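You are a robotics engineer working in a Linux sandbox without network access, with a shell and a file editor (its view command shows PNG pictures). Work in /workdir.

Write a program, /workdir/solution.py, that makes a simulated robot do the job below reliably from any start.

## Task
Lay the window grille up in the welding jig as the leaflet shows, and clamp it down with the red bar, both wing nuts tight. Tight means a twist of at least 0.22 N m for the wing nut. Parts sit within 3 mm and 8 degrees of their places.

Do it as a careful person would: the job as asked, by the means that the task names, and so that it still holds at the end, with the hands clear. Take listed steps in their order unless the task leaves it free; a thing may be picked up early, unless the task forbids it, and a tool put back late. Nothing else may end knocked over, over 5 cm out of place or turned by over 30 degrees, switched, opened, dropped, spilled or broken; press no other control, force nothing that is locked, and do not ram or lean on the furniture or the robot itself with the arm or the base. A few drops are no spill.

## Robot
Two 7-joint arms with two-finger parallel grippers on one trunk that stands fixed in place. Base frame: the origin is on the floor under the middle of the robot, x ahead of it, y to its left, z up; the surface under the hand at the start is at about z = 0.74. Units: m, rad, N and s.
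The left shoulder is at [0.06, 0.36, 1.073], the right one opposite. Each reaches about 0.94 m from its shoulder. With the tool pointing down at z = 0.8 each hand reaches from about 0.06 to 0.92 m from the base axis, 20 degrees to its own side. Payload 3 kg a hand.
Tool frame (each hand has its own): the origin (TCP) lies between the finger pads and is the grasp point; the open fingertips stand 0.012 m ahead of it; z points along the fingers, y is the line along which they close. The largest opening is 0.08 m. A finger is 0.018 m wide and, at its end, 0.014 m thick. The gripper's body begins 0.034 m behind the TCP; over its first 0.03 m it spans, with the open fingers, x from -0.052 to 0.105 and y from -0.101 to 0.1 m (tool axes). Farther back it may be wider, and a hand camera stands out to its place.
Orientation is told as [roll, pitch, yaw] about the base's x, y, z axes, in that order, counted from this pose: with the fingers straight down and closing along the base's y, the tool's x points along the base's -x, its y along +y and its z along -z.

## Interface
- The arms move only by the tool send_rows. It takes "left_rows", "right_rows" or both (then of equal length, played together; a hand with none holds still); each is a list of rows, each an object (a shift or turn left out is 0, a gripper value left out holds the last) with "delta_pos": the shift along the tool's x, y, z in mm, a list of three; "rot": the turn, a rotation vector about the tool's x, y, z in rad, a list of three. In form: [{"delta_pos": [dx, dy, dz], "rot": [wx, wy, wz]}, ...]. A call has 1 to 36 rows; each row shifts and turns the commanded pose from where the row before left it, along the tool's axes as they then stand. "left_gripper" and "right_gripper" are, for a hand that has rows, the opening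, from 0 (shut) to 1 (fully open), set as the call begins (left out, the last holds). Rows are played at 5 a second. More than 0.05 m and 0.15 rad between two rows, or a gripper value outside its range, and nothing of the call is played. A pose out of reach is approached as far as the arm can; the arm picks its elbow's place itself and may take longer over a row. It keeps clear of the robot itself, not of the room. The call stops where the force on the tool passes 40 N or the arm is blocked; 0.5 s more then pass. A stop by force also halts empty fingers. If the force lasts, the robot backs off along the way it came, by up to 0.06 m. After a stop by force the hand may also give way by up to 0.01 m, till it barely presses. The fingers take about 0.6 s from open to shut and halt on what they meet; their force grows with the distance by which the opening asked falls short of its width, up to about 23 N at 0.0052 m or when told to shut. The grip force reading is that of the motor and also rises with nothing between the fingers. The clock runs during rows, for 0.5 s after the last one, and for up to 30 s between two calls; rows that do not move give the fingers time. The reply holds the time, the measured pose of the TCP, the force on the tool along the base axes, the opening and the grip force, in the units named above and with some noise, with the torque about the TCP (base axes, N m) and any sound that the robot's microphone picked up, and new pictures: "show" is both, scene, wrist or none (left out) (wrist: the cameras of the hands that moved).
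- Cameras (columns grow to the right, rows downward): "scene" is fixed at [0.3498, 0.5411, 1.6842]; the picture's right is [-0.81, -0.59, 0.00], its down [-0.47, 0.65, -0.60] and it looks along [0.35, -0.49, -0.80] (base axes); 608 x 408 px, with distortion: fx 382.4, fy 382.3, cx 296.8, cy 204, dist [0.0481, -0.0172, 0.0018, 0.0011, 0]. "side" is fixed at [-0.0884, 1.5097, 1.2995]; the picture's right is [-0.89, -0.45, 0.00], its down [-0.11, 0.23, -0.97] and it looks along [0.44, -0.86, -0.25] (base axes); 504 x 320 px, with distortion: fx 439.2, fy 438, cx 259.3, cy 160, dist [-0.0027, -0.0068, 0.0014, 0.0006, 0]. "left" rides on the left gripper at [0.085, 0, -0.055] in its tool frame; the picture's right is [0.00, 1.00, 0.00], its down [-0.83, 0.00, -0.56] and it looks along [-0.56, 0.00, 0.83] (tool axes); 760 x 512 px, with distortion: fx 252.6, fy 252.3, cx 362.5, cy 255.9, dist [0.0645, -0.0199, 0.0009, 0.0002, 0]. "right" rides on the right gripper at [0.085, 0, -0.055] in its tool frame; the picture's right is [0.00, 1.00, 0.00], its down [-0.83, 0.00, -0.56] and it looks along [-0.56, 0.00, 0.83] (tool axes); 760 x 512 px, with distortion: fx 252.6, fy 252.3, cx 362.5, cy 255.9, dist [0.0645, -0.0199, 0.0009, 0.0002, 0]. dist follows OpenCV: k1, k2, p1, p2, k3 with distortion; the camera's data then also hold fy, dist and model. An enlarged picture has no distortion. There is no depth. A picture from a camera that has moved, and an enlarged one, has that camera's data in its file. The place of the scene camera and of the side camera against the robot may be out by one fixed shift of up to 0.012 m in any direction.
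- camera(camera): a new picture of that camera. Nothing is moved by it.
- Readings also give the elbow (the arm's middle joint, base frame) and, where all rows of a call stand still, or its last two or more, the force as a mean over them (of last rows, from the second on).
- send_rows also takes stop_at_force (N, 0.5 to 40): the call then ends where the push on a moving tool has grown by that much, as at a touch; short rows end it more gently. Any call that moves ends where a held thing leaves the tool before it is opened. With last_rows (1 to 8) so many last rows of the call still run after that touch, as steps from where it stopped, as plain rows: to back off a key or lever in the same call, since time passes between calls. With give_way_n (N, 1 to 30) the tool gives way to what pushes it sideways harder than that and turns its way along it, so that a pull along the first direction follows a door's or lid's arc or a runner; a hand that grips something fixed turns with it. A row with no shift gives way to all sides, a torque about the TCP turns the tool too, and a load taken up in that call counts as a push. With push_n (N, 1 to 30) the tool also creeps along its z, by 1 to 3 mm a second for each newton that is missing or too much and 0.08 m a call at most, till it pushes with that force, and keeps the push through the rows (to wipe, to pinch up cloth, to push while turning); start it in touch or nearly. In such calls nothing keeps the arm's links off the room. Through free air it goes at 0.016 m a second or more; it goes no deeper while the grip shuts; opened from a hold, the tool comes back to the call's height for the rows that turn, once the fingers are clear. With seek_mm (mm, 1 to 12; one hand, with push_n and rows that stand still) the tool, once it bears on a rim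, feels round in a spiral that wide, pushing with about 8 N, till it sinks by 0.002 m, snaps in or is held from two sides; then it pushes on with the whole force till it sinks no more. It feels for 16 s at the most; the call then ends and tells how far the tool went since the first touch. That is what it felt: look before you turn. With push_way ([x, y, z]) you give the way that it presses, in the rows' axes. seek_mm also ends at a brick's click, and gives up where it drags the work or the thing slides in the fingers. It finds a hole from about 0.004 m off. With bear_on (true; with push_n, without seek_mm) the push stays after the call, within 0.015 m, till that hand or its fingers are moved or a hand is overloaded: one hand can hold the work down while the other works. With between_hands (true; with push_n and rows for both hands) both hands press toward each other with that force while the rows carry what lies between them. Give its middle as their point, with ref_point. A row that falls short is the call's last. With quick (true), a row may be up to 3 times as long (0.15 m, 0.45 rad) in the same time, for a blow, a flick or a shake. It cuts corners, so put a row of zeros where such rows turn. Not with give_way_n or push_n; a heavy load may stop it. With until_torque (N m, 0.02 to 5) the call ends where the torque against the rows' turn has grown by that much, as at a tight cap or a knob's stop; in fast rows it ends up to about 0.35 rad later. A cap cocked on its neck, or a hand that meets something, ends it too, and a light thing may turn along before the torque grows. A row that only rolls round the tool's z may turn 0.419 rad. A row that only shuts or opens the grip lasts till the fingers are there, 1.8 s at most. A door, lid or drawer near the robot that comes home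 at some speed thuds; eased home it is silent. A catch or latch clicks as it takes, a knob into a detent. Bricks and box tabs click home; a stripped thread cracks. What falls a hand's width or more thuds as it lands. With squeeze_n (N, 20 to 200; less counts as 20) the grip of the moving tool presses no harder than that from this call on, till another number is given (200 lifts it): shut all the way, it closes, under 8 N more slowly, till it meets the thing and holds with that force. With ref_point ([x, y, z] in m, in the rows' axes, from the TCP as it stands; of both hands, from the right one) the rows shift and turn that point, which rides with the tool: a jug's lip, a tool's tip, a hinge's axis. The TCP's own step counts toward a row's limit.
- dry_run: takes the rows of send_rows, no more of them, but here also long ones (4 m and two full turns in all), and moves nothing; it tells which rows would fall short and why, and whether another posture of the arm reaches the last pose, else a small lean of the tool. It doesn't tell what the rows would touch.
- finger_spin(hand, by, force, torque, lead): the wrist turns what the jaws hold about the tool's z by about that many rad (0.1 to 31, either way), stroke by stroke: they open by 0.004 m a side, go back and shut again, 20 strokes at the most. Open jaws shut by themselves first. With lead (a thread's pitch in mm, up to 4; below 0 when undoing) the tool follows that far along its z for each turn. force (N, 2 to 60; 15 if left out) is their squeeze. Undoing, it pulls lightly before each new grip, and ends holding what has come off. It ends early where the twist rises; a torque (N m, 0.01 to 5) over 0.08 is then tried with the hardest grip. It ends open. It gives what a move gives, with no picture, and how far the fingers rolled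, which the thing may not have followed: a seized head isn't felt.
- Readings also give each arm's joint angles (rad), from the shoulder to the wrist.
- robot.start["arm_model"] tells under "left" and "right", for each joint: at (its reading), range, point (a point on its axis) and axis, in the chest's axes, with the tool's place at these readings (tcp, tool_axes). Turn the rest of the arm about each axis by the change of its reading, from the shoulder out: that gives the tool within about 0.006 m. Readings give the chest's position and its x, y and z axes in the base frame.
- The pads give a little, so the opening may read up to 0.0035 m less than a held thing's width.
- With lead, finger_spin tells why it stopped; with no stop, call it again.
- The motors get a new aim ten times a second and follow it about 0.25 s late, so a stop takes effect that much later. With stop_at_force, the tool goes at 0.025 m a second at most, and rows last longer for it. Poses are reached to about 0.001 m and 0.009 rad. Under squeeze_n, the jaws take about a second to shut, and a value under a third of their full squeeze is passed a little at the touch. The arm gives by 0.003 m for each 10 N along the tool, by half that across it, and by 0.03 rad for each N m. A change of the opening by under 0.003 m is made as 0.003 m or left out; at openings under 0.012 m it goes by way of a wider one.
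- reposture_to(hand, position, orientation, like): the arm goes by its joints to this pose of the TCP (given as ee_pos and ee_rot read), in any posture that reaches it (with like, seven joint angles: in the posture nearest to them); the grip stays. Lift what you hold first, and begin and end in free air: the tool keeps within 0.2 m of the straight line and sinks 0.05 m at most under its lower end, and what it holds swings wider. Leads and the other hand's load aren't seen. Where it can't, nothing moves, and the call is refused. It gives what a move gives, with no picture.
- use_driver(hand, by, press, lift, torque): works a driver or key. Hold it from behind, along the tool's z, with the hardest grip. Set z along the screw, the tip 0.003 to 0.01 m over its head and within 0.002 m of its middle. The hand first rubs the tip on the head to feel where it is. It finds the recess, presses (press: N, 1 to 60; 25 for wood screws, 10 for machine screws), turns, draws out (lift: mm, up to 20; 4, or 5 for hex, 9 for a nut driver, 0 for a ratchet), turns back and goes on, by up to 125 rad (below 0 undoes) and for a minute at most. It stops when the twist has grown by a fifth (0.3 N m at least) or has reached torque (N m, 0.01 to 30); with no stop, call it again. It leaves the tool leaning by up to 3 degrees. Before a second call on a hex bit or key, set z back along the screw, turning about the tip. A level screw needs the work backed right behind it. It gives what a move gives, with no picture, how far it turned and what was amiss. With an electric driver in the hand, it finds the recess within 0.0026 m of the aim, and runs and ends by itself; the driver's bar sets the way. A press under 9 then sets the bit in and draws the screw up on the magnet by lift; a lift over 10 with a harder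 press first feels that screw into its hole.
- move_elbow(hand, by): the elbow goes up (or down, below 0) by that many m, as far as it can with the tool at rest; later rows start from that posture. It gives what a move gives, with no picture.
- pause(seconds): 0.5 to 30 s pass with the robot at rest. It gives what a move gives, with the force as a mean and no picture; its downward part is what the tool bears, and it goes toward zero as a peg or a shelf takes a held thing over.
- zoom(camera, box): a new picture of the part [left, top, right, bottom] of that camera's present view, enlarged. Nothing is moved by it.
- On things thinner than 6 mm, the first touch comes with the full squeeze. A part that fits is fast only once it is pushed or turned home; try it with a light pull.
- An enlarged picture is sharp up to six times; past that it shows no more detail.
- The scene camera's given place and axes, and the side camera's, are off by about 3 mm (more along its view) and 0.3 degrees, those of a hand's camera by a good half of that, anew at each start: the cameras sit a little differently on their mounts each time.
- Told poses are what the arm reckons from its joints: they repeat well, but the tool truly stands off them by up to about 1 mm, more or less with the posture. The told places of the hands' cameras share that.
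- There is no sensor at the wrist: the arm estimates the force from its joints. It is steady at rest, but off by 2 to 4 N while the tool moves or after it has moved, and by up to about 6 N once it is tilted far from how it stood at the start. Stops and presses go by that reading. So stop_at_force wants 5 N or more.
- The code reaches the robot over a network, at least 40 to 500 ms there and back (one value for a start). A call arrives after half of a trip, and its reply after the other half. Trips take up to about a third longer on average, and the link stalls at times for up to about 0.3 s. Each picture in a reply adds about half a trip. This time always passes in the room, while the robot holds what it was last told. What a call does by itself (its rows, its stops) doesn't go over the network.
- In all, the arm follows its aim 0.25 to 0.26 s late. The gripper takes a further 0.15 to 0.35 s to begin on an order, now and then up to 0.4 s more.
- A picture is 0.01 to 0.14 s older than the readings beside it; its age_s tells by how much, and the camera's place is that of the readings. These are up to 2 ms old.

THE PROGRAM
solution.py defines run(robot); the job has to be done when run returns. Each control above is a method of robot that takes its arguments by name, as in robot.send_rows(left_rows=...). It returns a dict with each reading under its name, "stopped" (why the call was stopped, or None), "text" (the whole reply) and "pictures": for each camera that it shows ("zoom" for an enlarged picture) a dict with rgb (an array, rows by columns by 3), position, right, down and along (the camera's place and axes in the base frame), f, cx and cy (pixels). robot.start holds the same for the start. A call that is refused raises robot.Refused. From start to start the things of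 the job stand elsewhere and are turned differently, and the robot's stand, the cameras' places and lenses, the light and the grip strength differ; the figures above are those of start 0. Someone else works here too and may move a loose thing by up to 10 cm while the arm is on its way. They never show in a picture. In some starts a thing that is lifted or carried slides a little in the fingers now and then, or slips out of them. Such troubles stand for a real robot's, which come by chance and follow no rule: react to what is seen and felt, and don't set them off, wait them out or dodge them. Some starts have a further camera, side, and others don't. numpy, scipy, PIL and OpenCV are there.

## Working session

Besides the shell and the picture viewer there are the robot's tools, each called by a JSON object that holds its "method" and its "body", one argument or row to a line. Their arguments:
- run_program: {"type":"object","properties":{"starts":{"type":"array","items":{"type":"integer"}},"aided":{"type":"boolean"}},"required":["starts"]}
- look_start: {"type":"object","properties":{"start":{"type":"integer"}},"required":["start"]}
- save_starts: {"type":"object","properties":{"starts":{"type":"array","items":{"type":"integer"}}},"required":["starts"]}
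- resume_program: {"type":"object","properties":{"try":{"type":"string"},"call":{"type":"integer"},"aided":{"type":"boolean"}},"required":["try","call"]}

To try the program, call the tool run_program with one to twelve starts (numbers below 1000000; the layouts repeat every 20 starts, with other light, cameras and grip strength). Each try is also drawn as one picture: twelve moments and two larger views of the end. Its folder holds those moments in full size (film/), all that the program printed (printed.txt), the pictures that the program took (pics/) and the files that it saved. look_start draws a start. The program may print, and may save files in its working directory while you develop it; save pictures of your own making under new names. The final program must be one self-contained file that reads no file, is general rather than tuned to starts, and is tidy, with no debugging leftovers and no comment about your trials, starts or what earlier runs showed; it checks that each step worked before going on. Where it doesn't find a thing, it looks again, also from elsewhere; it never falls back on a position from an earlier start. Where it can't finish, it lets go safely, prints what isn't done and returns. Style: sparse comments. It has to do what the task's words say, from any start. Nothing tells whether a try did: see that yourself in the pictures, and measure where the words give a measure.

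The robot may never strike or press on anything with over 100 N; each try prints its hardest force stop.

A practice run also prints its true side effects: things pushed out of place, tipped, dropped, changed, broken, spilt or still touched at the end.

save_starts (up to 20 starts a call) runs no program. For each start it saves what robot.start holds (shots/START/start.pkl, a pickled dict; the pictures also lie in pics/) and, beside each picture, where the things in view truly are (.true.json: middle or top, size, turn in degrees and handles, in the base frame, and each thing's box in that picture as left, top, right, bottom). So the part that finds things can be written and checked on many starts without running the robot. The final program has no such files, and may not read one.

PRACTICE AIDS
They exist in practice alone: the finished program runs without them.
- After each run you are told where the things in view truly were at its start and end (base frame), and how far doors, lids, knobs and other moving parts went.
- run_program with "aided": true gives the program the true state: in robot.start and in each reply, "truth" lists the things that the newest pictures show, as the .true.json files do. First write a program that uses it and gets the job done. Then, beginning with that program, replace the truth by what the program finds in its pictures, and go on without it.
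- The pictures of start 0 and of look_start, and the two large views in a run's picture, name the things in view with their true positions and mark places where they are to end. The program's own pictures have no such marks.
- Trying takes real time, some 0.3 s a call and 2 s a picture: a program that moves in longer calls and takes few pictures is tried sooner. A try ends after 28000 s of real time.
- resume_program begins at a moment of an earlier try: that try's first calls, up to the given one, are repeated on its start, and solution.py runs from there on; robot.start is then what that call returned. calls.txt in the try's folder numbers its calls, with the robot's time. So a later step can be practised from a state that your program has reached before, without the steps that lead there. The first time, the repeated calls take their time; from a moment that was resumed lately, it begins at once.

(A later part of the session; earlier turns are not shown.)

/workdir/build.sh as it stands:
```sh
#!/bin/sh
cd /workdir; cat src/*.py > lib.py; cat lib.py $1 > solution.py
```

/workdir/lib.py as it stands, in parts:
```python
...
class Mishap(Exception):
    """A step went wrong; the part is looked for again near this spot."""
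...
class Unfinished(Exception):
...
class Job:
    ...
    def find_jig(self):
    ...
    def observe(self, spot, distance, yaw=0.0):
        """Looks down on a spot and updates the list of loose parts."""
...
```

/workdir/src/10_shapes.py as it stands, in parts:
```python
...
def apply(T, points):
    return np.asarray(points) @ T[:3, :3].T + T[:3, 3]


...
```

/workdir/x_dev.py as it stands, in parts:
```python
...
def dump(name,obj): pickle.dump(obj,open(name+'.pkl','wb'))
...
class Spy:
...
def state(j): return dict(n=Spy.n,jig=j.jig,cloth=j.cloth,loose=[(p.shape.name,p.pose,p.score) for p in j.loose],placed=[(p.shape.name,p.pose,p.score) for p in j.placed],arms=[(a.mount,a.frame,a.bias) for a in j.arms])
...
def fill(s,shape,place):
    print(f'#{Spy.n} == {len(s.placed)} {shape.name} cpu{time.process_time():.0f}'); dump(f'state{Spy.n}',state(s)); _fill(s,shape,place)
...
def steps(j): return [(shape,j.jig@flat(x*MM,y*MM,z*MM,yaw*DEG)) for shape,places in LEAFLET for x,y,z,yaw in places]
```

```bash
cd /workdir; cat src/30_arm.py src/40_plan.py
```

```text
# ---------------------------------------------------------------- arms

DOWN = np.diag([-1.0, 1.0, -1.0, 1.0])
CAMERA = pose((0.085, 0, -0.055), (0, -np.arctan2(0.085, 0.125), 0)) @ pose(turn=(0, 0, np.pi / 2))
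FULL_OPENING, FINGER_TIP, FINGER_HALF_WIDTH, FINGER_THICKNESS = 80 * MM, 11.7 * MM, 8.8 * MM, 14.3 * MM
ARM_LENGTH, WRIST_OFFSET, HAND_LENGTH = 0.7194, 0.088, 0.207
FINGER_SIDE = np.array([(-0.5, 11.7), (14.3, 11.7), (14.3, -5), (26.5, -24), (26.5, -34), (11, -34), (11, -23),
                        (17, -23), (7, -6), (-0.5, -6)])
FINGERS = [Prism([FINGER_SIDE * [s, 1]], -8.8, 8.8, pose(turn=unit(np.ones(3)) * 120 * DEG)) for s in (1, -1)]


def tool_at(point, yaw=0.0, pitch=0.0):
    return flat(*point, yaw) @ pose(turn=(0, pitch, 0)) @ DOWN


def finger_marks(width):
    """Edges of the dark pads, and for each the direction away from the pad."""
    points, tangents, outward = [], [], []
    for s in (1, -1):
        face = width / 2 / MM
        for p, t, out in [(lattice([8.75], [s * (face + 9.45)], np.linspace(-3, 7, 16)), (0, 0, 1), (0, s, 0)),
                          (lattice(np.linspace(-6, 6, 16), [s * (face + 8.15)], [-5.3]), (1, 0, 0), (0, s, -1)),
                          (lattice([8.75], s * (face + np.linspace(1, 8, 8)), [10.0]), (0, 1, 0), (0, 0, 1))]:
            points += list(p * MM)
            tangents += [t] * len(p)
            outward += [out] * len(p)
    return Marks(np.array(points), np.array(tangents, float)), np.array(outward, float)


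class Arm:
    def __init__(self, robot, name):
        self.robot, self.name = robot, name
        self.side = 1 if name == 'left' else -1
        start = robot.start
        self.shoulder = np.array(start['chest position']) + [0.06, 0.36 * self.side, 0]
        self.lens = View(robot.camera(camera=name)['pictures'][name])
        self.mount = np.eye(4)
        self.frame = np.eye(4)
        self.bias = np.zeros(3)
        self.load = None
        self.read(start)

    def read(self, reply):
        self.reply = reply
        turn = Rotation.from_euler('xyz', reply[self.name + '_ee_rot']).as_rotvec()
        self.told = pose(reply[self.name + '_ee_pos'], turn) @ DOWN
        self.width = reply[self.name + '_width']
        self.force = np.array(reply[self.name + '_force'])
        self.tool = self.frame @ moved(self.told, self.bias)

    # -- kinematics

    def middle_yaw(self, T):
        d = T[..., :3, 3] - self.shoulder
        return np.arctan2(d[..., 1], d[..., 0]) - self.side * 45 * DEG

    def roll(self, T):
        """How far the last joint stands from the middle of its range."""
        R = (T @ DOWN)[..., :3, :3]
        yaw = np.arctan2(R[..., 1, 0] - R[..., 0, 1], R[..., 0, 0] + R[..., 1, 1])
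        return (yaw - self.middle_yaw(T) + np.pi) % (2 * np.pi) - np.pi

    def slack(self, T):
        """How much farther the arm could stretch from these tool poses."""
        axis = T[..., :3, 2]
        d = T[..., :3, 3] - HAND_LENGTH * axis - self.shoulder
        along = (d * axis).sum(-1)
        return ARM_LENGTH - np.hypot(norm(d - along[..., None] * axis) - WRIST_OFFSET, along)

    def path(self, goals, speed, start=None):
        """Poses one row apart that ease from the present pose through the goals."""
        poses = [self.tool if start is None else start]
        for goal in goals:
            a, b = (np.r_[T[:3, 3], lean_onto(-UP, T[:3, 2]), self.middle_yaw(T) + self.roll(T)]
                    for T in (poses[-1], goal))
            d = b - a
            if np.abs(d).max() < 1e-5:
                continue
            rows = int(np.ceil(max(norm(d[:3]) / (speed / 5), (norm(d[3:6]) + abs(d[6])) / 0.14, 1)))
            shares = np.r_[0.5, np.ones(rows - 1), 0.5]
            for q in a + np.cumsum(shares / rows)[:, None] * d:
                poses.append(pose(q[:3], q[3:6]) @ flat(0, 0, 0, q[6]) @ DOWN)
        return poses

    @staticmethod
    def rows(poses):
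        steps = [inv(a) @ b for a, b in zip(poses, poses[1:])]
        return [{'delta_pos': (T[:3, 3] / MM).tolist(), 'rot': turn_between(np.eye(4), T).tolist()} for T in steps]

    # -- motion

    def play(self, rows, opening=None, **options):
        """Returns whether all rows were played in full."""
        if opening is not None:
            options[self.name + '_gripper'] = float(np.clip(opening / FULL_OPENING, 0, 1))
        for i in range(0, len(rows), 36):
            self.read(self.robot.send_rows(**{self.name + '_rows': rows[i:i + 36]}, **options))
            if self.reply['stopped'] or 'out of reach' in self.reply['text']:
                return False
        return True

    def go(self, *goals, speed=0.2, opening=None, **options):
        return self.play(self.rows(self.path(goals, speed)) + [{}] * 2, opening, **options)

    def grip(self, opening):
        self.play([{}] * 5, opening)

    # -- camera

    def look(self, points, margin=0.0):
        """An enlarged picture that takes in these points."""
        self.lens.pose = self.tool @ CAMERA
        pixels, size = self.lens.project(points), self.lens.size
        border = margin * self.lens.scale(np.mean(points, axis=0))
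        low, high = np.clip(pixels.min(0) - border, 0, size), np.clip(pixels.max(0) + border, 0, size)
        half = size / 2 * np.clip(((high - low) / size).max(), 1 / 5, 1)
        middle = np.clip((low + high) / 2, half, size - half)
        box = [int(round(v)) for v in np.r_[middle - half, middle + half]]
        view = View(self.robot.zoom(camera=self.name, box=box)['pictures']['zoom'], self.mount)
        tool = view.pose @ inv(CAMERA @ self.mount)
        self.bias = tool[:3, 3] - self.told[:3, 3]
        self.tool, view.pose = self.frame @ tool, self.frame @ view.pose
        view.hidden = view.cover([([finger], self.tool @ pose((0, s * self.width / 2, 0)))
                                  for finger, s in zip(FINGERS, (1, -1))], 3)
        view.hidden[max(0, int(view.project(apply(self.tool, [0.02, 0, -0.031]))[1])):] = 1
        return view

    def calibrate(self):
        """Finds how the camera sits on its mount from where it sees the open fingers."""
        marks, outward = finger_marks(FULL_OPENING)
        view = self.look(apply(self.tool, marks.points), 10 * MM)
        shifts = lattice(*[np.arange(-7, 7.1, 0.5) * MM] * 3)
        grey = view.log.mean(2)
        light, dark = (sample(grey, view.project(apply(self.tool, marks.points + s * outward) + shifts[:, None]))
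                       for s in (0.5 * MM, -0.5 * MM))
        guess = moved(self.tool, shifts[np.clip(light - dark, -0.8, 0.8).sum(1).argmax()])
        seen = fit(marks, guess, [view], (3, 3, 3, 0.01, 0.01, 0.01), (1, 0.5), [view.blank()])
        if seen.score > 0.7:
            self.mount = self.mount @ inv(view.pose) @ self.tool @ inv(seen.pose) @ view.pose
        return seen.score > 0.7

    def correct(self, view, error):
        self.frame, self.tool, view.pose = (inv(error) @ T for T in (self.frame, self.tool, view.pose))

    def vantage(self, target, distance, yaw=0.0):
        """The tool pose whose camera looks down on the target as steeply as the arm's reach allows."""
        for slant in np.arange(0, 50, 2) * DEG:
            eye = target + distance * np.array([-np.sin(slant) * np.cos(yaw), -np.sin(slant) * np.sin(yaw),
                                                np.cos(slant)])
            T = tool_at(eye, yaw, 19 * DEG - slant) @ pose(-CAMERA[:3, 3])
            if self.slack(T) > 20 * MM:
                break
        return T


# ---------------------------------------------------------------- planning

@dataclass
class Grip:
    """A way to hold a part: the point between the jaws and their width in mm, their direction in degrees."""
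    point: tuple
    angle: float
    width: float
    cost: float = 0.0
    firm: bool = True
    above: float = 6.0
    bites: tuple = (12,)


def wall_grips(line, cost):
    points, tangents = along_line(line * MM, 8 * MM, closed=False)
    return [Grip((*p / MM, 0), np.arctan2(t[1], t[0]) / DEG + 90, 3, cost + norm(p) / 0.03, firm=False)
            for p, t in zip(points, tangents)]


def bar_grips(shape):
    _, half_width, half_height = shape.high / MM
    return [Grip((x, 0, 0), 90, 2 * half_width, min((x / 20) ** 2, 3 + abs(x) / 20), abs(x) < 35, half_height)
            for x in np.arange(-132, 133, 6) if abs(x) < shape.high[0] / MM - 8]


SHALLOW, ANY_BITE = (5.5, 7), (5.5, 7, 12)
GRIPS = {shape: bar_grips(shape) for shape in BARS} | {
    SCROLL: [Grip((0, 2.3, 0), 90, 51.5, bites=SHALLOW), Grip((0, -8.5, 0), 0, 16)] + wall_grips(SCROLL_LINE, 1),
    RING: [Grip((0, 0, 0), a, 56, bites=SHALLOW) for a in range(0, 180, 20)] + wall_grips(circle(26.5), 1),
    DIAMOND: [Grip((0, 0, 0), a, 39, bites=ANY_BITE) for a in (45, 135)]
    + [Grip((12.75 * i, 12.75 * j, 0), 45 * i * j, 3, 1.5, firm=False) for i in (1, -1) for j in (1, -1)],
    SPEAR: [Grip((x, 0, 0), a, width, cost, bites=ANY_BITE) for x, a, width, cost in
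            [(0, 59, 20.6, 0), (0, 121, 20.6, 0), (0, 90, 24, 0.8), (-17, 90, 12, 0.5), (0, 0, 40, 1)]],
    NUT: [Grip((0, 0, 9.6), 0, 41.4, above=3), Grip((0, 0, 0), 90, 17.6, 1.5, firm=False)],
}
FINGER_SKINS = [finger.skin(4.5 * MM) for finger in FINGERS]
HAND_SKIN = np.vstack([Prism([rectangle(*box[:4])], *box[4:]).skin(spacing * MM) for box, spacing in [
    ((-20, 20, -101, 101, -105, -34), 14), ((-52, -20, -22, 22, -85, -47), 14), ((70, 111, -14, 14, -86, -50), 14),
    ((-55, 55, -55, 55, -230, -105), 40)]])
PAD = lattice(np.linspace(-8.3, 8.3, 18), [0], np.linspace(-5.5, 11.2, 18)) * MM


def finger_skin(opening):
    return np.vstack([skin + [0, s * opening / 2, 0] for skin, s in zip(FINGER_SKINS, (1, -1))])


class Room:
    """A map of how high things stand on the table, in the jig's frame."""
    CORNER, CELLS = np.array([-0.5, -0.8]), np.array([950, 1600])

    def __init__(self, jig, obstacles):
        self.into = inv(jig)
        heights = self.fixtures().copy()
        for points in obstacles:
            q = apply(self.into, points)
            np.maximum.at(heights, self.cells(q), q[:, 2])
        self.near, self.wide = (cv2.dilate(heights, np.ones((n, n), np.uint8)) for n in (3, 15))

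    @classmethod
    def cells(cls, q):
        return tuple(np.clip(np.round((q[:, :2] - cls.CORNER) / MM), 0, cls.CELLS - 1).astype(int).T)

    @classmethod
    @functools.cache
    def fixtures(cls):
        q = lattice(*map(np.arange, cls.CELLS)) * MM + cls.CORNER
        leaflet = np.minimum(3 * (q[:, 0] - LEAFLET_FOOT), 0.3) * (np.abs(q[:, 1]) < LEAFLET_HALF_WIDTH)
        heights = np.maximum(ground(q), TABLE_TOP + leaflet)
        heights[(outside(PLATE, q) < 7 * MM) & (np.abs(q[:, None] - PLATE).min(1).max(1) < 22 * MM)] = 2 * MM
        heights = heights.reshape(cls.CELLS).astype(np.float32)
        posts = np.vstack([post.skin(MM) for post in POSTS])
        np.maximum.at(heights, cls.cells(posts), posts[:, 2])
        return heights

    def depth(self, points, wide=False):
        q = apply(self.into, points)
        return ((self.wide if wide else self.near)[self.cells(q)] - q[:, 2]).max()

    def rise(self, T, opening):
        """How much higher the tool must be for the hand to touch nothing."""
        return max(self.depth(apply(T, finger_skin(opening))) + MM, self.depth(apply(T, HAND_SKIN), True) + 5 * MM)


@dataclass
class Plan:
    cost: float
    arm: Arm
    part: Part
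    grip: Grip
    hold: np.ndarray
    opening: float
    goal: np.ndarray


Hold = collections.namedtuple('Hold', 'grip tool pitch bite firm')


@functools.cache
def pad_offset(pitch, bite):
    """The tool's pose, in a frame on the part's top with z down, when its pads reach this far below the top."""
    T = pose(turn=(0, pitch * DEG, 0))
    pad = apply(T, PAD)
    lowest = pad[:, 2].max() + 0.5 * MM
    return moved(T, (-pad[pad[:, 2] > lowest - bite * MM, 0].mean(), 0, bite * MM - lowest))


def weakness(pitch, bite):
    return (pitch / 30) ** 2 + 2 * np.maximum(1 - bite / (10 + 4 * np.abs(pitch) / 40), 0) ** 1.5


def holds_for(part, deep=False):
    """The ways to take the part; each tool pose is in the part's frame."""
    holds, into, upright = [], inv(part.pose), tilt_of(part.pose) < 50 * DEG
    for grip in GRIPS[part.shape]:
        axis = part.pose[:3, :2] @ [np.cos(grip.angle * DEG), np.sin(grip.angle * DEG)]
        for square in (True, False):
            if not (upright and abs(axis[2]) < 0.35 if square else abs(axis[2]) < 0.7
                    and (abs(axis[2]) > 0.1 or not upright)):
                continue
            y, z = (axis, -part.pose[:3, 2]) if square else (unit(axis * [1, 1, 0]), -UP)
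            for s in (1, -1):
                top = pose(apply(part.pose, np.array(grip.point) * MM) - z * grip.above * MM)
                top[:3, :3] = np.c_[np.cross(s * y, z), s * y, z]
                holds += [Hold(grip, into @ top @ pad_offset(pitch, bite), pitch, bite, grip.firm and square)
                          for pitch in range(-45, 46, 5) for bite in ((12,) if deep else grip.bites)]
    return holds


def strain(arm, T):
    """A cost for tool poses near the arm's limits, infinite beyond them."""
    slack, roll = arm.slack(T), np.abs(arm.roll(T)) / (150 * DEG)
    cost = np.maximum(1 - slack / (15 * MM), 0) + 0.3 * roll ** 4
    return np.where((slack > 2 * MM) & (roll < 1) & (T[..., 2, 2] < -0.55), cost, np.inf)


def try_hold(part, hold, room):
    """The hold made shallower as far as the surroundings demand: extra cost, tool in the part's frame, opening."""
    best, down = (np.inf, None, None), (hold.tool @ pose(turn=(0, -hold.pitch * DEG, 0)))[:3, 2]
    for play, cost in ((6, 0), (4, 0.05), (2.5, 0.3), (1.5, 0.8)):
        opening = (hold.grip.width + 2 * play) * MM
        rise = max(room.rise(part.pose @ hold.tool, opening), 0) if room else 0
        tool, bite = moved(hold.tool, -down * rise), hold.bite - rise / MM
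        cost += weakness(hold.pitch, bite) - weakness(hold.pitch, hold.bite)
        if bite > 4 and cost < best[0] and part.shape.distance(apply(tool, finger_skin(opening))).min() > 0.4 * play * MM:
            best = cost, tool, opening
            if rise == 0:
                break
    return best


def cheapest(bounds, finish, limit=np.inf):
    """The cheapest plan, trying index pairs in the order of the lower bounds of their costs."""
    best = None
    for k in np.argsort(bounds, axis=None)[:2500]:
        if bounds.flat[k] >= limit:
            break
        plan = finish(bounds.flat[k], *np.unravel_index(k, bounds.shape))
        if plan and plan.cost < limit:
            best, limit = plan, plan.cost
    return best


def release_opening(grip):
    return (grip.width + 4) * MM


def ways_to_lie(shape, place):
    """The poses in which the part may be let go at its place, each with a cost. Square bars may be rolled."""
    spins = turns(24) if shape is NUT else [S for S in shape.symmetries if S[2, 2] > 0.99]
    rolls = np.arange(-25, 26, 5) * DEG if shape in (RAIL, PLAIN, TWISTED) else [0.0]
    return (np.array([moved(place @ S @ pose(turn=(r, 0, 0)), UP * 6 * MM * (np.cos(r) + abs(np.sin(r)) - 1))
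                      for S in spins for r in rolls]), np.array([abs(r) / (8 * DEG) for _ in spins for r in rolls]))


def plan_direct(arm, part, place, room, pick_room, limit=np.inf):
    """The best plan that takes the part straight to its place; without a pick_room, taking it is free."""
    holds = [h for h in holds_for(part) if h.firm and (part.shape is not NUT or h.pitch == 0)]
    if not holds:
        return None
    tools = np.array([h.tool for h in holds])
    goals, goal_costs = ways_to_lie(part.shape, place)
    puts = goals[None] @ tools[:, None]
    bounds = strain(arm, puts) + goal_costs + np.array([[h.grip.cost + weakness(h.pitch, h.bite)] for h in holds])
    if pick_room:
        bounds += 0.5 * strain(arm, part.pose @ tools)[:, None]
    if part.shape is NUT:
        bounds[(arm.roll(puts) < 50 * DEG) | (arm.slack(puts) < 15 * MM)] = np.inf
    tried = functools.cache(lambda i: try_hold(part, holds[i], pick_room))

    def finish(bound, i, j):
        cost, tool, opening = tried(i)
        if tool is not None:
            fall = max(room.rise(goals[j] @ tool, release_opening(holds[i].grip)) / MM, 0)
            if fall < 11:
                return Plan(bound + cost + 0.1 * fall + 0.5 * max(fall - 7, 0), arm, part, holds[i].grip, tool, opening,
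                            goals[j])

    return cheapest(bounds, finish, limit)


def put_down_poses(shape, tools, spot, jig):
    """For each hold, tool poses that set the part down at the spot, and the part's poses then."""
    turned = np.array([tool_at(spot, yaw * DEG, pitch * DEG)
                       for yaw in range(0, 360, 20) for pitch in range(-55, 56, 5)])
    goals = turned[None] @ inv(tools)[:, None]
    lowest = (goals[..., 2, :3] @ shape.corners[ConvexHull(shape.corners).vertices].T).min(-1)
    goals[..., :3, 3] = spot + UP * (jig[2, 3] + ground(apply(inv(jig), spot)) - spot[2] - lowest)[..., None]
    return goals @ tools[:, None], goals


def awkwardness(shape, goals, place):
    """A cost for leaving the part tilted, or turned away from how it is to lie."""
    upright = goals[..., 2, 2] if shape is NUT else np.abs(goals[..., 2, 2])
    along = goals[..., :3, 0] @ place[:3, 0]
    turned = 1 - along if shape in (SCROLL, SPEAR) else 1 - np.abs(goals[..., 1, 0]) if shape in BARS else 0
    return (np.arccos(np.clip(upright, -1, 1)) / (15 * DEG)) + (8 if shape in BARS else 0.3) * turned


def plan_fetch(arm, part, place, spot, jig, room, limit=np.inf):
    """The best plan that lays the part at a free spot, as upright as one turn of the hand can make it."""
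    holds = holds_for(part, deep=True)
    if not holds:
        return None
    costs = strain(arm, part.pose @ np.array([h.tool for h in holds]))
    costs += [h.grip.cost + weakness(h.pitch, h.bite) for h in holds]
    tried = []
    for i in np.argsort(costs)[:min(np.isfinite(costs).sum(), 600)]:
        cost, tool, opening = try_hold(part, holds[i], room)
        if tool is not None:
            tried.append((costs[i] + cost, holds[i].grip, tool, opening))
        if len(tried) == 60:
            break
    if not tried:
        return None
    puts, goals = put_down_poses(part.shape, np.array([t[2] for t in tried]), spot, jig)
    bounds = strain(arm, puts) + awkwardness(part.shape, goals, place) + [[t[0]] for t in tried]

    def finish(bound, i, j):
        _, grip, tool, opening = tried[i]
        fall = max(room.rise(puts[i, j], opening) / MM, 0)
        if fall < 6:
            return Plan(bound + 0.1 * fall, arm, part, grip, tool, opening, goals[i, j])

    return cheapest(bounds, finish, limit)
```

```bash
cd /workdir; cat src/50_job.py; cat x_test.py
```

```text
# ---------------------------------------------------------------- the job

class Mishap(Exception):
    """A step went wrong; the part is looked for again near this spot."""

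    def __init__(self, what, spot):
        super().__init__(what)
        self.spot = spot


class Unfinished(Exception):
    pass


def raised(T, height):
    return moved(T, UP * height)


def gap(shape, A, B):
    """How far apart the part's corners are in these two poses: sideways and in height."""
    d = apply(A, shape.corners) - apply(B, shape.corners)
    return norm(d[:, :2]).max(), np.abs(d[:, 2]).max()


class Job:
    SURVEY = [(0, 0.33, 0.42), (-0.17, -0.31, 0.33), (0.08, -0.33, 0.33)]
    SEARCH = [(x, y, 0.3) for y in (0, -0.27, -0.54, 0.27, 0.54) for x in (0.03, -0.22)]

    def __init__(self, robot):
        self.robot = robot
        self.arms = [Arm(robot, 'left'), Arm(robot, 'right')]
        self.jig = None
        self.loose, self.placed, self.cloth = [], [], np.zeros((0, 3))

    # -- moving about

    def room(self, without=None):
        return Room(self.jig, [self.cloth] + [apply(p.pose, p.shape.skin) for p in self.loose + self.placed
                                              if p is not without])

    def other(self, arm):
        return self.arms[arm is self.arms[0]]

    def nearer(self, spot):
        return self.arms[int(spot[1] < 0)]

    def park(self, arm):
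        rest = tool_at((0.42, 0.5 * arm.side, self.jig[2, 3] + 0.27))
        if norm(arm.tool[:3, 3] - rest[:3, 3]) > 0.03:
            self.travel(arm, rest, alone=False)

    def travel(self, arm, goal, opening=None, alone=True):
        """Moves over everything on the table, as low as that allows."""
        if alone:
            self.park(self.other(arm))
        room, routes = self.room(), []
        points = np.vstack([finger_skin(arm.width)[::4], finger_skin(opening or arm.width)[::4], HAND_SKIN]
                           + ([apply(arm.load.pose, arm.load.shape.points[::3])] if arm.load else []))
        for retreat in (0, 0.07, 0.15):
            ends = [arm.tool] + [moved(T, (-retreat, 0, 0)) for T in (arm.tool, goal)
                                 if retreat and T[0, 3] > self.jig[0, 3] - 0.05] + [goal]
            level = [raised(T, self.jig[2, 3] - T[2, 3]) for T in ends]
            height = self.jig[2, 3] + 9 * MM + max(room.depth(apply(T, points), wide=True)
                                                   for T in arm.path(level[1:], 0.06, level[0]))
            routes.append((height + 0.2 * retreat, [raised(T, max(height - T[2, 3], 0)) for T in ends]))
        route = min(routes, key=lambda r: r[0])[1]
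        self.move(arm, *route, goal, speed=0.12 if arm.load else 0.22, opening=opening)

    def move(self, arm, *goals, **options):
        """Moves through free air; anything that ends the move early is a mishap."""
        done = arm.go(*goals, **options)
        self.check_load(arm)
        if not done and norm(arm.tool[:3, 3] - goals[-1][:3, 3]) > 4 * MM:
            raise Mishap(f'the {arm.name} arm was stopped on its way', arm.tool[:3, 3])

    @staticmethod
    def check_load(arm):
        if arm.load and arm.width < 0.4 * MM:
            shape, arm.load = arm.load.shape, None
            raise Mishap(f'the {shape.name} slipped out of the fingers', arm.tool[:3, 3])

    # -- looking

    def find_jig(self):
        height = 0.756
        plate = plate_in([View(p) for p in self.robot.start['pictures'].values()], height, 4 * MM)
        guesses = ([plate[0]] if plate else []) + [np.array([0.65, y, height]) for y in (0, -0.25, 0.25)]
        for arm in self.arms[::-1]:
            for guess, yaw in itertools.product(guesses, (0.5, 0.2)):
                self.jig = flat(*guess) if arm is self.arms[1] else self.jig
                self.travel(arm, arm.vantage(guess, 0.3, -arm.side * yaw), FULL_OPENING)
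                calibrated = arm.calibrate()
                view = arm.look(guess + lattice((-0.17, 0.17), (-0.18, 0.18), [0]))
                plate = plate_in([view], height, MM)
                seen = plate and fit_jig(view, *plate)
                if seen and seen.score > 0.7 and (calibrated or yaw < 0.5):
                    break
            else:
                raise Unfinished('the jig was not found')
            if arm is self.arms[1]:
                self.jig, guesses = seen.pose, [seen.pose[:3, 3]]
            arm.correct(view, seen.pose @ inv(self.jig))

    def observe(self, spot, distance, yaw=0.0):
        """Looks down on a spot and updates the list of loose parts."""
        spot = np.r_[spot[:2], self.jig[2, 3]]
        arm = self.nearer(spot)
        toward = spot - arm.shoulder
        self.travel(arm, arm.vantage(spot, distance, yaw + np.arctan2(toward[1], toward[0])), FULL_OPENING)
        view = arm.look(spot + lattice((-0.55, 0.55), (-0.6, 0.6), [0]) * distance)
        found = find_parts(view, self.jig, self.loose, self.placed, [s for s in SHAPES if self.wanted(s)])
        for old in self.loose:
            own = apply(old.pose, old.shape.sparse)
            rivals = [p for p in found if (p.distance(own) < 3 * MM).mean() > 0.2]
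            if view.shows(view.project(own)).mean() < 0.95 and all(p.score < old.score for p in rivals):
                found = [p for p in found if p not in rivals] + [old]
        self.loose = [p for shape in SHAPES for p in sorted((p for p in found if p.shape is shape),
                                                            key=lambda p: -p.score)[:self.wanted(shape)]]
        cloth = cloth_in(view, self.jig)
        self.cloth = max(self.cloth, cloth, key=len)

    def wanted(self, shape):
        return len(dict(LEAFLET)[shape]) - sum(p.shape is shape for p in self.placed)

    def search(self, shape):
        for x, y, distance, yaw in [(*tile, yaw) for yaw in (0, 0.6) for tile in self.SURVEY + self.SEARCH]:
            self.observe(apply(self.jig, (x, y, 0)), distance, yaw)
            if any(p.shape is shape for p in self.loose):
                return
        raise Unfinished(f'no {shape.name} was found')

    def register(self, arm, view, *parts):
        """Corrects the arm's idea of where it is by what the view shows of the jig."""
        high = [p for p in self.placed if p.shape in (CLAMP, NUT)]
        hidden = view.hidden | view.cover([(p.shape.prisms, p.pose) for p in (*parts, *high)], 4)
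        covered = hidden | view.cover([(p.shape.prisms, p.pose) for p in self.placed] + [(POSTS, self.jig)], 4)
        shown = view.shows(view.project(apply(self.jig, DRAWING.points)), covered)
        points, tangents = [DRAWING.points[shown]], [DRAWING.tangents[shown]]
        for part in self.placed:
            shape, T = part.shape, inv(self.jig) @ part.pose
            top = (shape.points[:, 2] > 5.9 * MM) & view.shows(view.project(apply(part.pose, shape.points)), hidden)
            points.append(apply(T, shape.points[top]))
            tangents.append(shape.tangents[top] @ T[:3, :3].T)
        marks = Marks(np.vstack(points), np.vstack(tangents), np.arange(sum(map(len, points))) < shown.sum())
        seen = fit(marks, self.jig, [view], (3, 3, 3, 0.03, 0.03, 0.3),
                   prior=moved(self.jig, turn=turn_between(np.eye(4), arm.frame)))
        if seen.score > 0.6 and seen.count > 40:
            arm.correct(view, seen.pose @ inv(self.jig))
        return seen

    def sight_load(self, arm):
        """Measures where the held part is against the jig."""
        load, shape = arm.load, arm.load.shape
        near = apply(load.pose, shape.points)
        view = arm.look(apply(arm.tool, near[np.abs(near[:, 0]) < 0.1]), 0.035)
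        self.register(arm, view, Part(shape, arm.tool @ load.pose))
        steps = nudges((8 * MM, 17), (0, 1), (5 * MM, 11), (0, 1), (10 * MM / shape.radius, 15), (0, 1))
        seen = track(shape, arm.tool @ steps @ load.pose, view, (2, 2, 2, 2, 2, 2))
        if seen.score > 0.6:
            load.pose = inv(arm.tool) @ seen.pose
        return seen

    # -- handling parts

    def pick(self, plan):
        arm, part, shape = plan.arm, plan.part, plan.part.shape

        def before(height):
            T = part.pose @ plan.hold
            return moved(T, unit(UP - T[:3, 1] * T[2, 1]) * height)

        self.travel(arm, before(35 * MM), plan.opening)
        view = arm.look(apply(part.pose, shape.points), 15 * MM)
        steps = nudges((5 * MM, 11), (5 * MM, 11), (2 * MM, 3), (0, 1), (0, 1), (2 * MM / shape.radius, 5))
        lean = 0.02 if tilt_of(part.pose) < DEG else 4
        seen = track(shape, about(part.pose, steps), view, (3, 3, 1.5, lean, lean, 5))
        if seen.score < 0.65:
            raise Mishap(f'the {shape.name} is not where it was', part.at)
        part.pose = seen.pose
        self.move(arm, before(20 * MM), speed=0.05)
        arm.go(before(0), speed=0.025, stop_at_force=10)
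        if norm(arm.tool[:3, 3] - before(0)[:3, 3]) > 2.5 * MM:
            raise Mishap(f'the fingers met something beside the {shape.name}', part.at)
        arm.grip(0)
        self.loose.remove(part)
        arm.load = Part(shape, inv(arm.tool) @ part.pose)
        arm.load.pose[1, 3] = inv(plan.hold)[1, 3]
        if arm.width < 0.4 * MM or abs(arm.width / MM + 1.5 - plan.grip.width) > 4:
            arm.load = None
            arm.grip(plan.opening)
            raise Mishap(f'the grip on the {shape.name} failed', part.at)
        self.move(arm, before(14 * MM), speed=0.05)

    def release(self, arm, opening):
        arm.load = None
        arm.grip(opening)
        arm.go(raised(arm.tool, 0.012), raised(arm.tool, 0.04), speed=0.05)

    def put_down(self, plan):
        arm = plan.arm
        final = plan.goal @ inv(arm.load.pose)
        final = raised(final, max(self.room().rise(final, plan.opening), 0.5 * MM))
        self.travel(arm, raised(final, 15 * MM))
        arm.go(final, speed=0.025, stop_at_force=10)
        self.loose.append(Part(arm.load.shape, plan.goal))
        self.release(arm, plan.opening)

    def lower(self, arm, final):
        """Lowers the held part into its place, feeling round for the way in if it catches on an edge."""
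        arm.go(final, speed=0.01, stop_at_force=9)
        for radius in (0.8 * MM, 1.5 * MM, 2.2 * MM):
            self.check_load(arm)
            if arm.tool[2, 3] - final[2, 3] < 1.2 * MM:
                return True
            ring = [moved(arm.tool, (radius * np.cos(a), radius * np.sin(a), -0.5 * MM))
                    for a in np.linspace(0, 2 * np.pi, 13)]
            arm.play(arm.rows([arm.tool, *ring, raised(arm.tool, -0.5 * MM)]))
            arm.go(final, speed=0.01, stop_at_force=9)
        return arm.tool[2, 3] - final[2, 3] < 1.2 * MM

    def lay(self, plan):
        """Brings the held part over its place, lines it up by sight and lowers it."""
        arm, shape = plan.arm, plan.part.shape
        rim = STUD_HEIGHT * MM if shape in (CLAMP, NUT) else 12 * MM
        hover = raised(plan.goal, self.jig[2, 3] + rim + 4 * MM - apply(plan.goal, shape.corners)[:, 2].min())
        self.travel(arm, raised(hover, 8 * MM) @ inv(arm.load.pose))
        for _ in range(4):
            if self.sight_load(arm).score < 0.6:
                raise Mishap(f'the {shape.name} was not seen in the fingers', plan.goal[:3, 3])
            if max(gap(shape, arm.tool @ arm.load.pose, hover)) < 2 * MM:
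                break
            self.move(arm, hover @ inv(arm.load.pose), speed=0.03)
        final = plan.goal @ inv(arm.load.pose)
        final = raised(final, max(self.room().rise(final, release_opening(plan.grip)), 0))
        self.move(arm, raised(hover, -2 * MM) @ inv(arm.load.pose), speed=0.01)
        return self.lower(arm, final)

    def inspect(self, arm, shape, place):
        """The part as it lies at its place, or None if it isn't seen there."""
        view = arm.look(apply(place, shape.points), 0.025)
        self.register(arm, view, Part(shape, place), Part(shape, raised(place, 6 * MM)))
        seen = fit(shape, place, [view], (2, 2, 2, 1, 1, 3), (1.5, 0.8, 0.5))
        return Part(shape, seen.pose, seen.score)

    def free_spot(self, part):
        """A bare spot on the table before the board, where both hands reach."""
        spots = apply(self.jig, lattice([BOARD[0, 0] - 0.075, BOARD[0, 0] - 0.11], np.arange(-0.2, 0.21, 0.02), [0]))
        others = np.vstack([self.cloth, [self.jig[:3, 3]]] + [apply(p.pose, p.shape.sparse) for p in self.loose
                                                              if p is not part])
        clear = norm(spots[:, None, :2] - others[:, :2]).min(1) - part.shape.radius
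        return spots[(np.minimum(clear, 0.05) - 0.1 * np.abs(spots[:, 1]) + 0.1 * spots[:, 0]).argmax()]

    def choose(self, shape, place, patient):
        """The next plan for this place, and whether it leads straight there."""
        room, direct, fetch = self.room(), None, None
        ideals = [plan_direct(arm, Part(shape, place), place, room, None) for arm in self.arms]
        if not any(ideals):
            raise Unfinished(f'the place of a {shape.name} cannot be reached')
        limit = min(plan.cost for plan in ideals if plan) + (1.5 if patient else 6)
        pairs = [(arm, part, self.room(without=part)) for part in self.loose if part.shape is shape for arm in self.arms]
        for arm, part, around in pairs:
            direct = plan_direct(arm, part, place, around, around, direct.cost if direct else limit) or direct
        if direct:
            return direct, True
        for arm, part, around in pairs:
            fetch = plan_fetch(arm, part, place, self.free_spot(part), self.jig, around,
                               fetch.cost if fetch else np.inf) or fetch
        return fetch, False

    def attempt(self, shape, place, patient):
        """Brings a part one step nearer to this place; returns whether it lies there now."""
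        if not any(p.shape is shape for p in self.loose):
            self.search(shape)
        plan, direct = self.choose(shape, place, patient)
        if not plan:
            raise Unfinished(f'no {shape.name} can be gripped')
        self.pick(plan)
        if not direct:
            self.put_down(plan)
            self.observe(plan.goal[:3, 3], 0.2 + shape.radius)
            return False
        self.lay(plan)
        if shape is NUT:
            return self.tighten(plan)
        self.release(plan.arm, release_opening(plan.grip))
        part = self.inspect(plan.arm, shape, place)
        if part.score < 0.65 or max(gap(shape, part.pose, place)) > 2 * MM:
            raise Mishap(f'the {shape.name} does not sit in its place', place[:3, 3])
        self.placed.append(part)
        return True

    def fill(self, shape, place):
        spot = None
        for tries in range(12):
            try:
                if spot is not None:
                    self.observe(spot, 0.22 + shape.radius)
                    spot = None
                if self.attempt(shape, place, tries < 4):
                    return
            except Mishap as mishap:
                print(f'{mishap}; trying again')
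                spot = mishap.spot
        raise Unfinished(f'a {shape.name} would not go into its place')

    def run(self):
        self.find_jig()
        for x, y, distance in self.SURVEY:
            self.observe(apply(self.jig, (x, y, 0)), distance)
        for shape, places in LEAFLET:
            for x, y, z, yaw in places:
                self.fill(shape, self.jig @ flat(x * MM, y * MM, z * MM, yaw * DEG))


import pickle,time,traceback
np.set_printoptions(precision=1,suppress=True,linewidth=200)
def dump(name,obj): pickle.dump(obj,open(name+'.pkl','wb'))
def pack(v): return dict(rgb=v.rgb.astype(np.uint8),position=v.eye,right=v.pose[:3,0],down=v.pose[:3,1],along=v.pose[:3,2],f=v.focal[0],cx=v.centre[0]+.5,cy=v.centre[1]+.5,hidden=v.hidden)
class Spy:
    n=0; truth=[]
    def __init__(s,r): s.r=r; s.start=r.start; s.Refused=r.Refused
    def __getattr__(s,k):
        def f(**a):
            Spy.n+=1; r=getattr(s.r,k)(**a)
            if r.get('truth'): Spy.truth=r['truth']
            if r.get('stopped') or 'reach' in r['text'] or 'sound' in r['text']: print(f'    #{Spy.n} !',[l[:110] for l in r['text'].split('\n') if 'reach' in l or 'stopped' in l or 'sound' in l])
            return r
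        return f
def rel(A,B): return f'{(A[:3,3]-B[:3,3])*1e3}{turn_between(B,A)/DEG}'
def wrap(cls,name,after):
    f=getattr(cls,name)
    def g(self,*a,**k):
        r=f(self,*a,**k); t=after(self,r,*a,**k)
        if t: print(f'  #{Spy.n} {name}',t)
        return r
    setattr(cls,name,g)
def desc(p):
    if not p: return 'none'
    H=p.hold
    return f'{p.arm.name[0]} c{p.cost:.1f} at{p.part.at*1e3} t{tilt_of(p.part.pose)/DEG:.0f} g{p.grip.point[0]:.0f}/{p.grip.angle:.0f}/{p.grip.width:.0f} o{p.opening*1e3:.0f} tcp{H[2,3]*1e3:.0f} p{np.arcsin(H[2,0])/DEG:.0f} roll{tilt_of(p.goal)/DEG:.0f} sl{p.arm.slack(p.goal@H)*1e3:.0f}'
def draw(v,things,name):
    im=(255*(v.rgb[:,:,::-1]/255)**.7).astype(np.uint8).copy()
    for sh,T in things:
        for u in v.project(apply(T,sh.points[sh.seen_from(apply(inv(T),v.eye))])): cv2.circle(im,tuple(np.round(np.clip(u,-9,2000)*4).astype(int).tolist()),4,(0,0,255),-1,shift=2)
    cv2.putText(im,name,(5,22),0,.8,(0,255,255),2); cv2.imwrite(name+'.jpg',im)
_track=track
def track(shape,poses,view,*a,**k):
    r=_track(shape,poses,view,*a,**k); print(f'  #{Spy.n} track {r.score:.2f}',rel(r.pose,poses[len(poses)//2])); draw(view,[(shape,r.pose)],f'o{Spy.n:04d}')
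    dump(f'o{Spy.n:04d}',dict(pack(view),shape=shape.name,guess=poses[len(poses)//2],found=r.pose)); return r
_correct=Arm.correct
def correct(self,view,error): Spy.corr=rel(error@flat(*self.tool[:3,3]),flat(*self.tool[:3,3])); _correct(self,view,error)
Arm.correct=correct
def a_look(s,v,*a,**k): Spy.view=v
wrap(Arm,'look',a_look)
def true_of(shape,at):
    c=[t for t in Spy.truth if shape.name in t['name']]
    if not c: return ''
    t=min(c,key=lambda t:norm(t['centre']-at)); return f"true {t['centre']} y{t['yaw']} t{t['tilt']}"
def a_inspect(s,p,arm,shape,place):
    draw(Spy.view,[(shape,p.pose)],f'o{Spy.n:04d}'); dump(f'o{Spy.n:04d}',dict(pack(Spy.view),shape=shape.name,guess=place,found=p.pose)); return f'{p.score:.2f} {rel(p.pose,place)} '+true_of(shape,p.at)
def a_observe(s,r,spot,*a):
    draw(Spy.view,[(p.shape,p.pose) for p in s.loose],f'o{Spy.n:04d}'); dump(f'o{Spy.n:04d}',dict(pack(Spy.view),jig=s.jig,placed=[(p.shape.name,p.pose) for p in s.placed]))
    return ' '.join(f'{p.shape.name[:2]}{p.score*100:.0f}'+(f'/t{tilt_of(p.pose)/DEG:.0f}' if tilt_of(p.pose)>.02 else '') for p in s.loose)
wrap(Job,'inspect',a_inspect); wrap(Job,'observe',a_observe)
wrap(Job,'register',lambda s,r,*a: f'{r.score:.2f} n{r.count} {Spy.corr}')
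wrap(Job,'choose',lambda s,r,*a: f'{r[1]} {desc(r[0])}')
wrap(Arm,'grip',lambda s,r,o: f'{s.width*1e3:.1f}' if o==0 else '')
wrap(Job,'lower',lambda s,r,arm,final,*a: f'{r} {rel(arm.tool,final)} F{arm.force} w{arm.width*1e3:.1f} partz {((arm.tool@arm.load.pose)[2,3]-s.jig[2,3])*1e3:.1f}')
def state(j): return dict(n=Spy.n,jig=j.jig,cloth=j.cloth,loose=[(p.shape.name,p.pose,p.score) for p in j.loose],placed=[(p.shape.name,p.pose,p.score) for p in j.placed],arms=[(a.mount,a.frame,a.bias) for a in j.arms])
def restore(j,f):
    d=pickle.load(open(f,'rb')); N={s.name:s for s in SHAPES}; j.jig,j.cloth=d['jig'],d['cloth']; Spy.n+=d['n']
    j.loose,j.placed=([Part(N[n],T,s) for n,T,s in d[k]] for k in ('loose','placed'))
    for a,(m,f,b) in zip(j.arms,d['arms']): a.mount,a.frame,a.bias=m,f,b; a.read(a.reply)
_fill=Job.fill
def fill(s,shape,place):
    print(f'#{Spy.n} == {len(s.placed)} {shape.name} cpu{time.process_time():.0f}'); dump(f'state{Spy.n}',state(s)); _fill(s,shape,place)
Job.fill=fill
def steps(j): return [(shape,j.jig@flat(x*MM,y*MM,z*MM,yaw*DEG)) for shape,places in LEAFLET for x,y,z,yaw in places]
def run(robot):
    j=Job(Spy(robot)); j.find_jig()
    for x,y,d in j.SURVEY: j.observe(apply(j.jig,(x,y,0)),d)
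    class Stop(Mishap):
        pass
    def init(s,what,spot): raise Unfinished(what)
    Mishap.__init__=init
    try:
        for shape,place in steps(j)[:15]: j.fill(shape,place)
        dump(f'state{Spy.n}',state(j))
    except Unfinished as e: print('UNFINISHED',e)
```

```bash
cd /workdir; cat x_dev.py - > x_test.py <<'EOF'
def run(robot):
    j=Job(Spy(robot)); j.find_jig()
    for x,y,d in j.SURVEY: j.observe(apply(j.jig,(x,y,0)),d)
    count=[0]; _init=Mishap.__init__
    def init(s,what,spot):
        count[0]+=1
        if count[0]>2 or any(a.load for a in j.arms): raise Unfinished(what)
        _init(s,what,spot)
    Mishap.__init__=init
    try:
        for shape,place in steps(j)[:15]: j.fill(shape,place)
        dump(f'state{Spy.n}',state(j))
    except Unfinished as e: print('UNFINISHED',e)
EOF
sh build.sh x_test.py
```

```text
(no output)
```

{"method": "run_program", "body": {
  "starts": [0],
  "aided": true
}}

```text
start 0: the program ran to its end; ended at 169 s after 68 calls; force stops 0; side effects: grille board is still touched; picture: runs/010_start0/film.png
truly, at the start (base frame, m): long rail middle [0.725, 0.301, 0.756], turned -90.0 degrees; long rail middle [0.725, 0.337, 0.756], turned -90.0 degrees; plain bar middle [0.725, 0.229, 0.756], turned -90.0 degrees; plain bar middle [0.725, 0.265, 0.756], turned -90.0 degrees; twisted bar middle [0.725, 0.157, 0.756], turned -90.0 degrees; twisted bar middle [0.725, 0.193, 0.756], turned -90.0 degrees; iron scroll middle [0.823, -0.235, 0.756], turned -90.0 degrees; iron scroll middle [0.823, -0.321, 0.756], turned -90.0 degrees; iron scroll middle [0.883, -0.419, 0.756], turned -45.0 degrees; iron scroll middle [0.709, -0.235, 0.756], turned -90.0 degrees; iron ring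 middle [0.723, -0.321, 0.756], turned -90.0 degrees; iron ring middle [0.758, -0.434, 0.756], turned -13.0 degrees; brass diamond middle [0.609, -0.235, 0.756], turned -90.0 degrees; brass spear tip middle [0.431, -0.252, 0.746], turned -68.0 degrees; brass spear tip middle [0.524, -0.202, 0.746], turned -38.0 degrees; clamp bar middle [0.727, 0.392, 0.754], turned 83.0 degrees
truly, at the end (base frame, m): long rail middle [0.797, -0.025, 0.762], turned 180.0 degrees; long rail middle [0.725, 0.337, 0.756], turned -90.0 degrees; plain bar middle [0.725, 0.229, 0.756], turned -90.0 degrees; plain bar middle [0.725, 0.265, 0.756], turned -90.0 degrees; twisted bar middle [0.725, 0.157, 0.756], turned -90.0 degrees; twisted bar middle [0.725, 0.193, 0.756], turned -90.0 degrees; iron scroll middle [0.823, -0.235, 0.756], turned -90.0 degrees; iron scroll middle [0.823, -0.321, 0.756], turned -90.0 degrees; iron scroll middle [0.883, -0.419, 0.756], turned -45.0 degrees; iron scroll middle [0.709, -0.235, 0.756], turned -90.0 degrees; iron ring middle [0.723, -0.321, 0.756], turned -90.0 degrees; iron ring middle [0.758, -0.434, 0.756], turned -13.0 degrees; brass diamond middle [0.609, -0.235, 0.756], turned -90.0 degrees; brass spear tip middle [0.431, -0.252, 0.746], turned -68.0 degrees; brass spear tip middle [0.524, -0.202, 0.746], turned -38.0 degrees; clamp bar middle [0.727, 0.393, 0.754], turned 83.0 degrees
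  #12 observe cl74 lo96 lo96 pl96 pl84 tw92 tw91
  #15 observe cl74 lo96 lo96 pl96 pl84 tw92 tw91 ri60 di97 sp90 sp86 wi77 wi74/t90
  #17 observe cl74 lo96 lo96 pl96 pl84 tw92 tw91 sc95 sc92 sc91 sc90 ri83 ri80 di97 sp90 sp86 wi80 wi74/t90
#17 == 0 long rail cpu16
  #17 choose True l c1.5 at[723.  301.9 754.8] t0 g-6/90/12 o24 tcp10 p-20 roll5 sl13
  #20 track 0.96 [ 5.9 -1.4 -1.6][ 0.  -0.   0.2]
  #23 grip 12.0
  #26 register 0.96 n533 [-0.6 -0.6 -0.8][-0. -0.  0.]
  #26 track 0.92 [-0.  -0.9  0.3][-0.2 -0.  -0. ]
  #28 register 0.94 n500 [-0.3 -0.1 -0.1][0. 0. 0.]
  #28 track 0.97 [0.1 0.1 0.1][-0.1  0.1  0. ]
  #36 lower False [ 0.4 -0.3  2.1][-0.2 -0.1  0. ] F[-2.4 -0.8 12.4] w12.0 partz 9.0
  #39 register 1.00 n535 [0.1 0.2 0.2][ 0. -0.  0.]
  #39 inspect 0.84 [-0.3  0.1  2.7][ 1.1  0.3 -0. ] true [0.798, -0.016, 0.766] y-180.0 t2
the long rail does not sit in its place; trying again
  #42 observe cl74 lo96 lo92/t4 pl96 pl87 tw80 tw76 sc95 sc92 sc91 sc90 ri83 ri80 di97 sp90 sp86 wi80 wi74/t90
  #42 choose True r c0.6 at[797.7 -16.8 762. ] t4 g0/90/12 o24 tcp10 p-20 roll0 sl15
  #44 track 0.86 [-0.6 -4.6  0.3][ 0.1 -1.8 -0.8]
  #47 grip 12.0
  #50 register 1.00 n508 [ 0.7 -0.3 -0.3][ 0. -0.  0.]
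  #50 track 0.93 [0.  6.6 2.9][-1.1 -0.1  0.2]
  #52 register 0.93 n497 [-0.3  0.2 -0.2][-0.  0.  0.]
  #52 track 0.89 [ 0.2 -0.  -0. ][-0.  -0.1 -0.1]
  #54 lower True [-0.4  0.2  1.2][ 0.  -0.3 -0.1] F[ 0.7  0.2 -1.8] w12.0 partz 9.3
  #57 register 1.00 n532 [ 0.4 -0.1  0.3][ 0. -0. -0.]
  #57 inspect 0.95 [-0.4 -0.1 -1. ][ 0.1 -0.  -0.1] true [0.797, -0.025, 0.762] y180.0 t0
#57 == 1 long rail cpu28
  #57 choose True l c0.0 at[723.  338.3 754.9] t0 g0/90/12 o24 tcp7 p0 roll0 sl123
  #60 track 0.89 [ 6.7 -1.3 -2.6][ 0.  -0.  -0.1]
the fingers met something beside the long rail; trying again
  #64 observe cl77 lo100 pl99 pl93 tw96 tw93 sc95 sc92 sc91 sc90 ri83 ri80 di97 sp90 sp86 wi80 wi74/t90
  #64 choose True l c0.0 at[723.7 338.3 755.1] t0 g0/90/12 o24 tcp7 p-0 roll0 sl123
  #66 track 0.89 [ 6.2 -1.  -3. ][0. 0. 0.]
UNFINISHED the fingers met something beside the long rail
```

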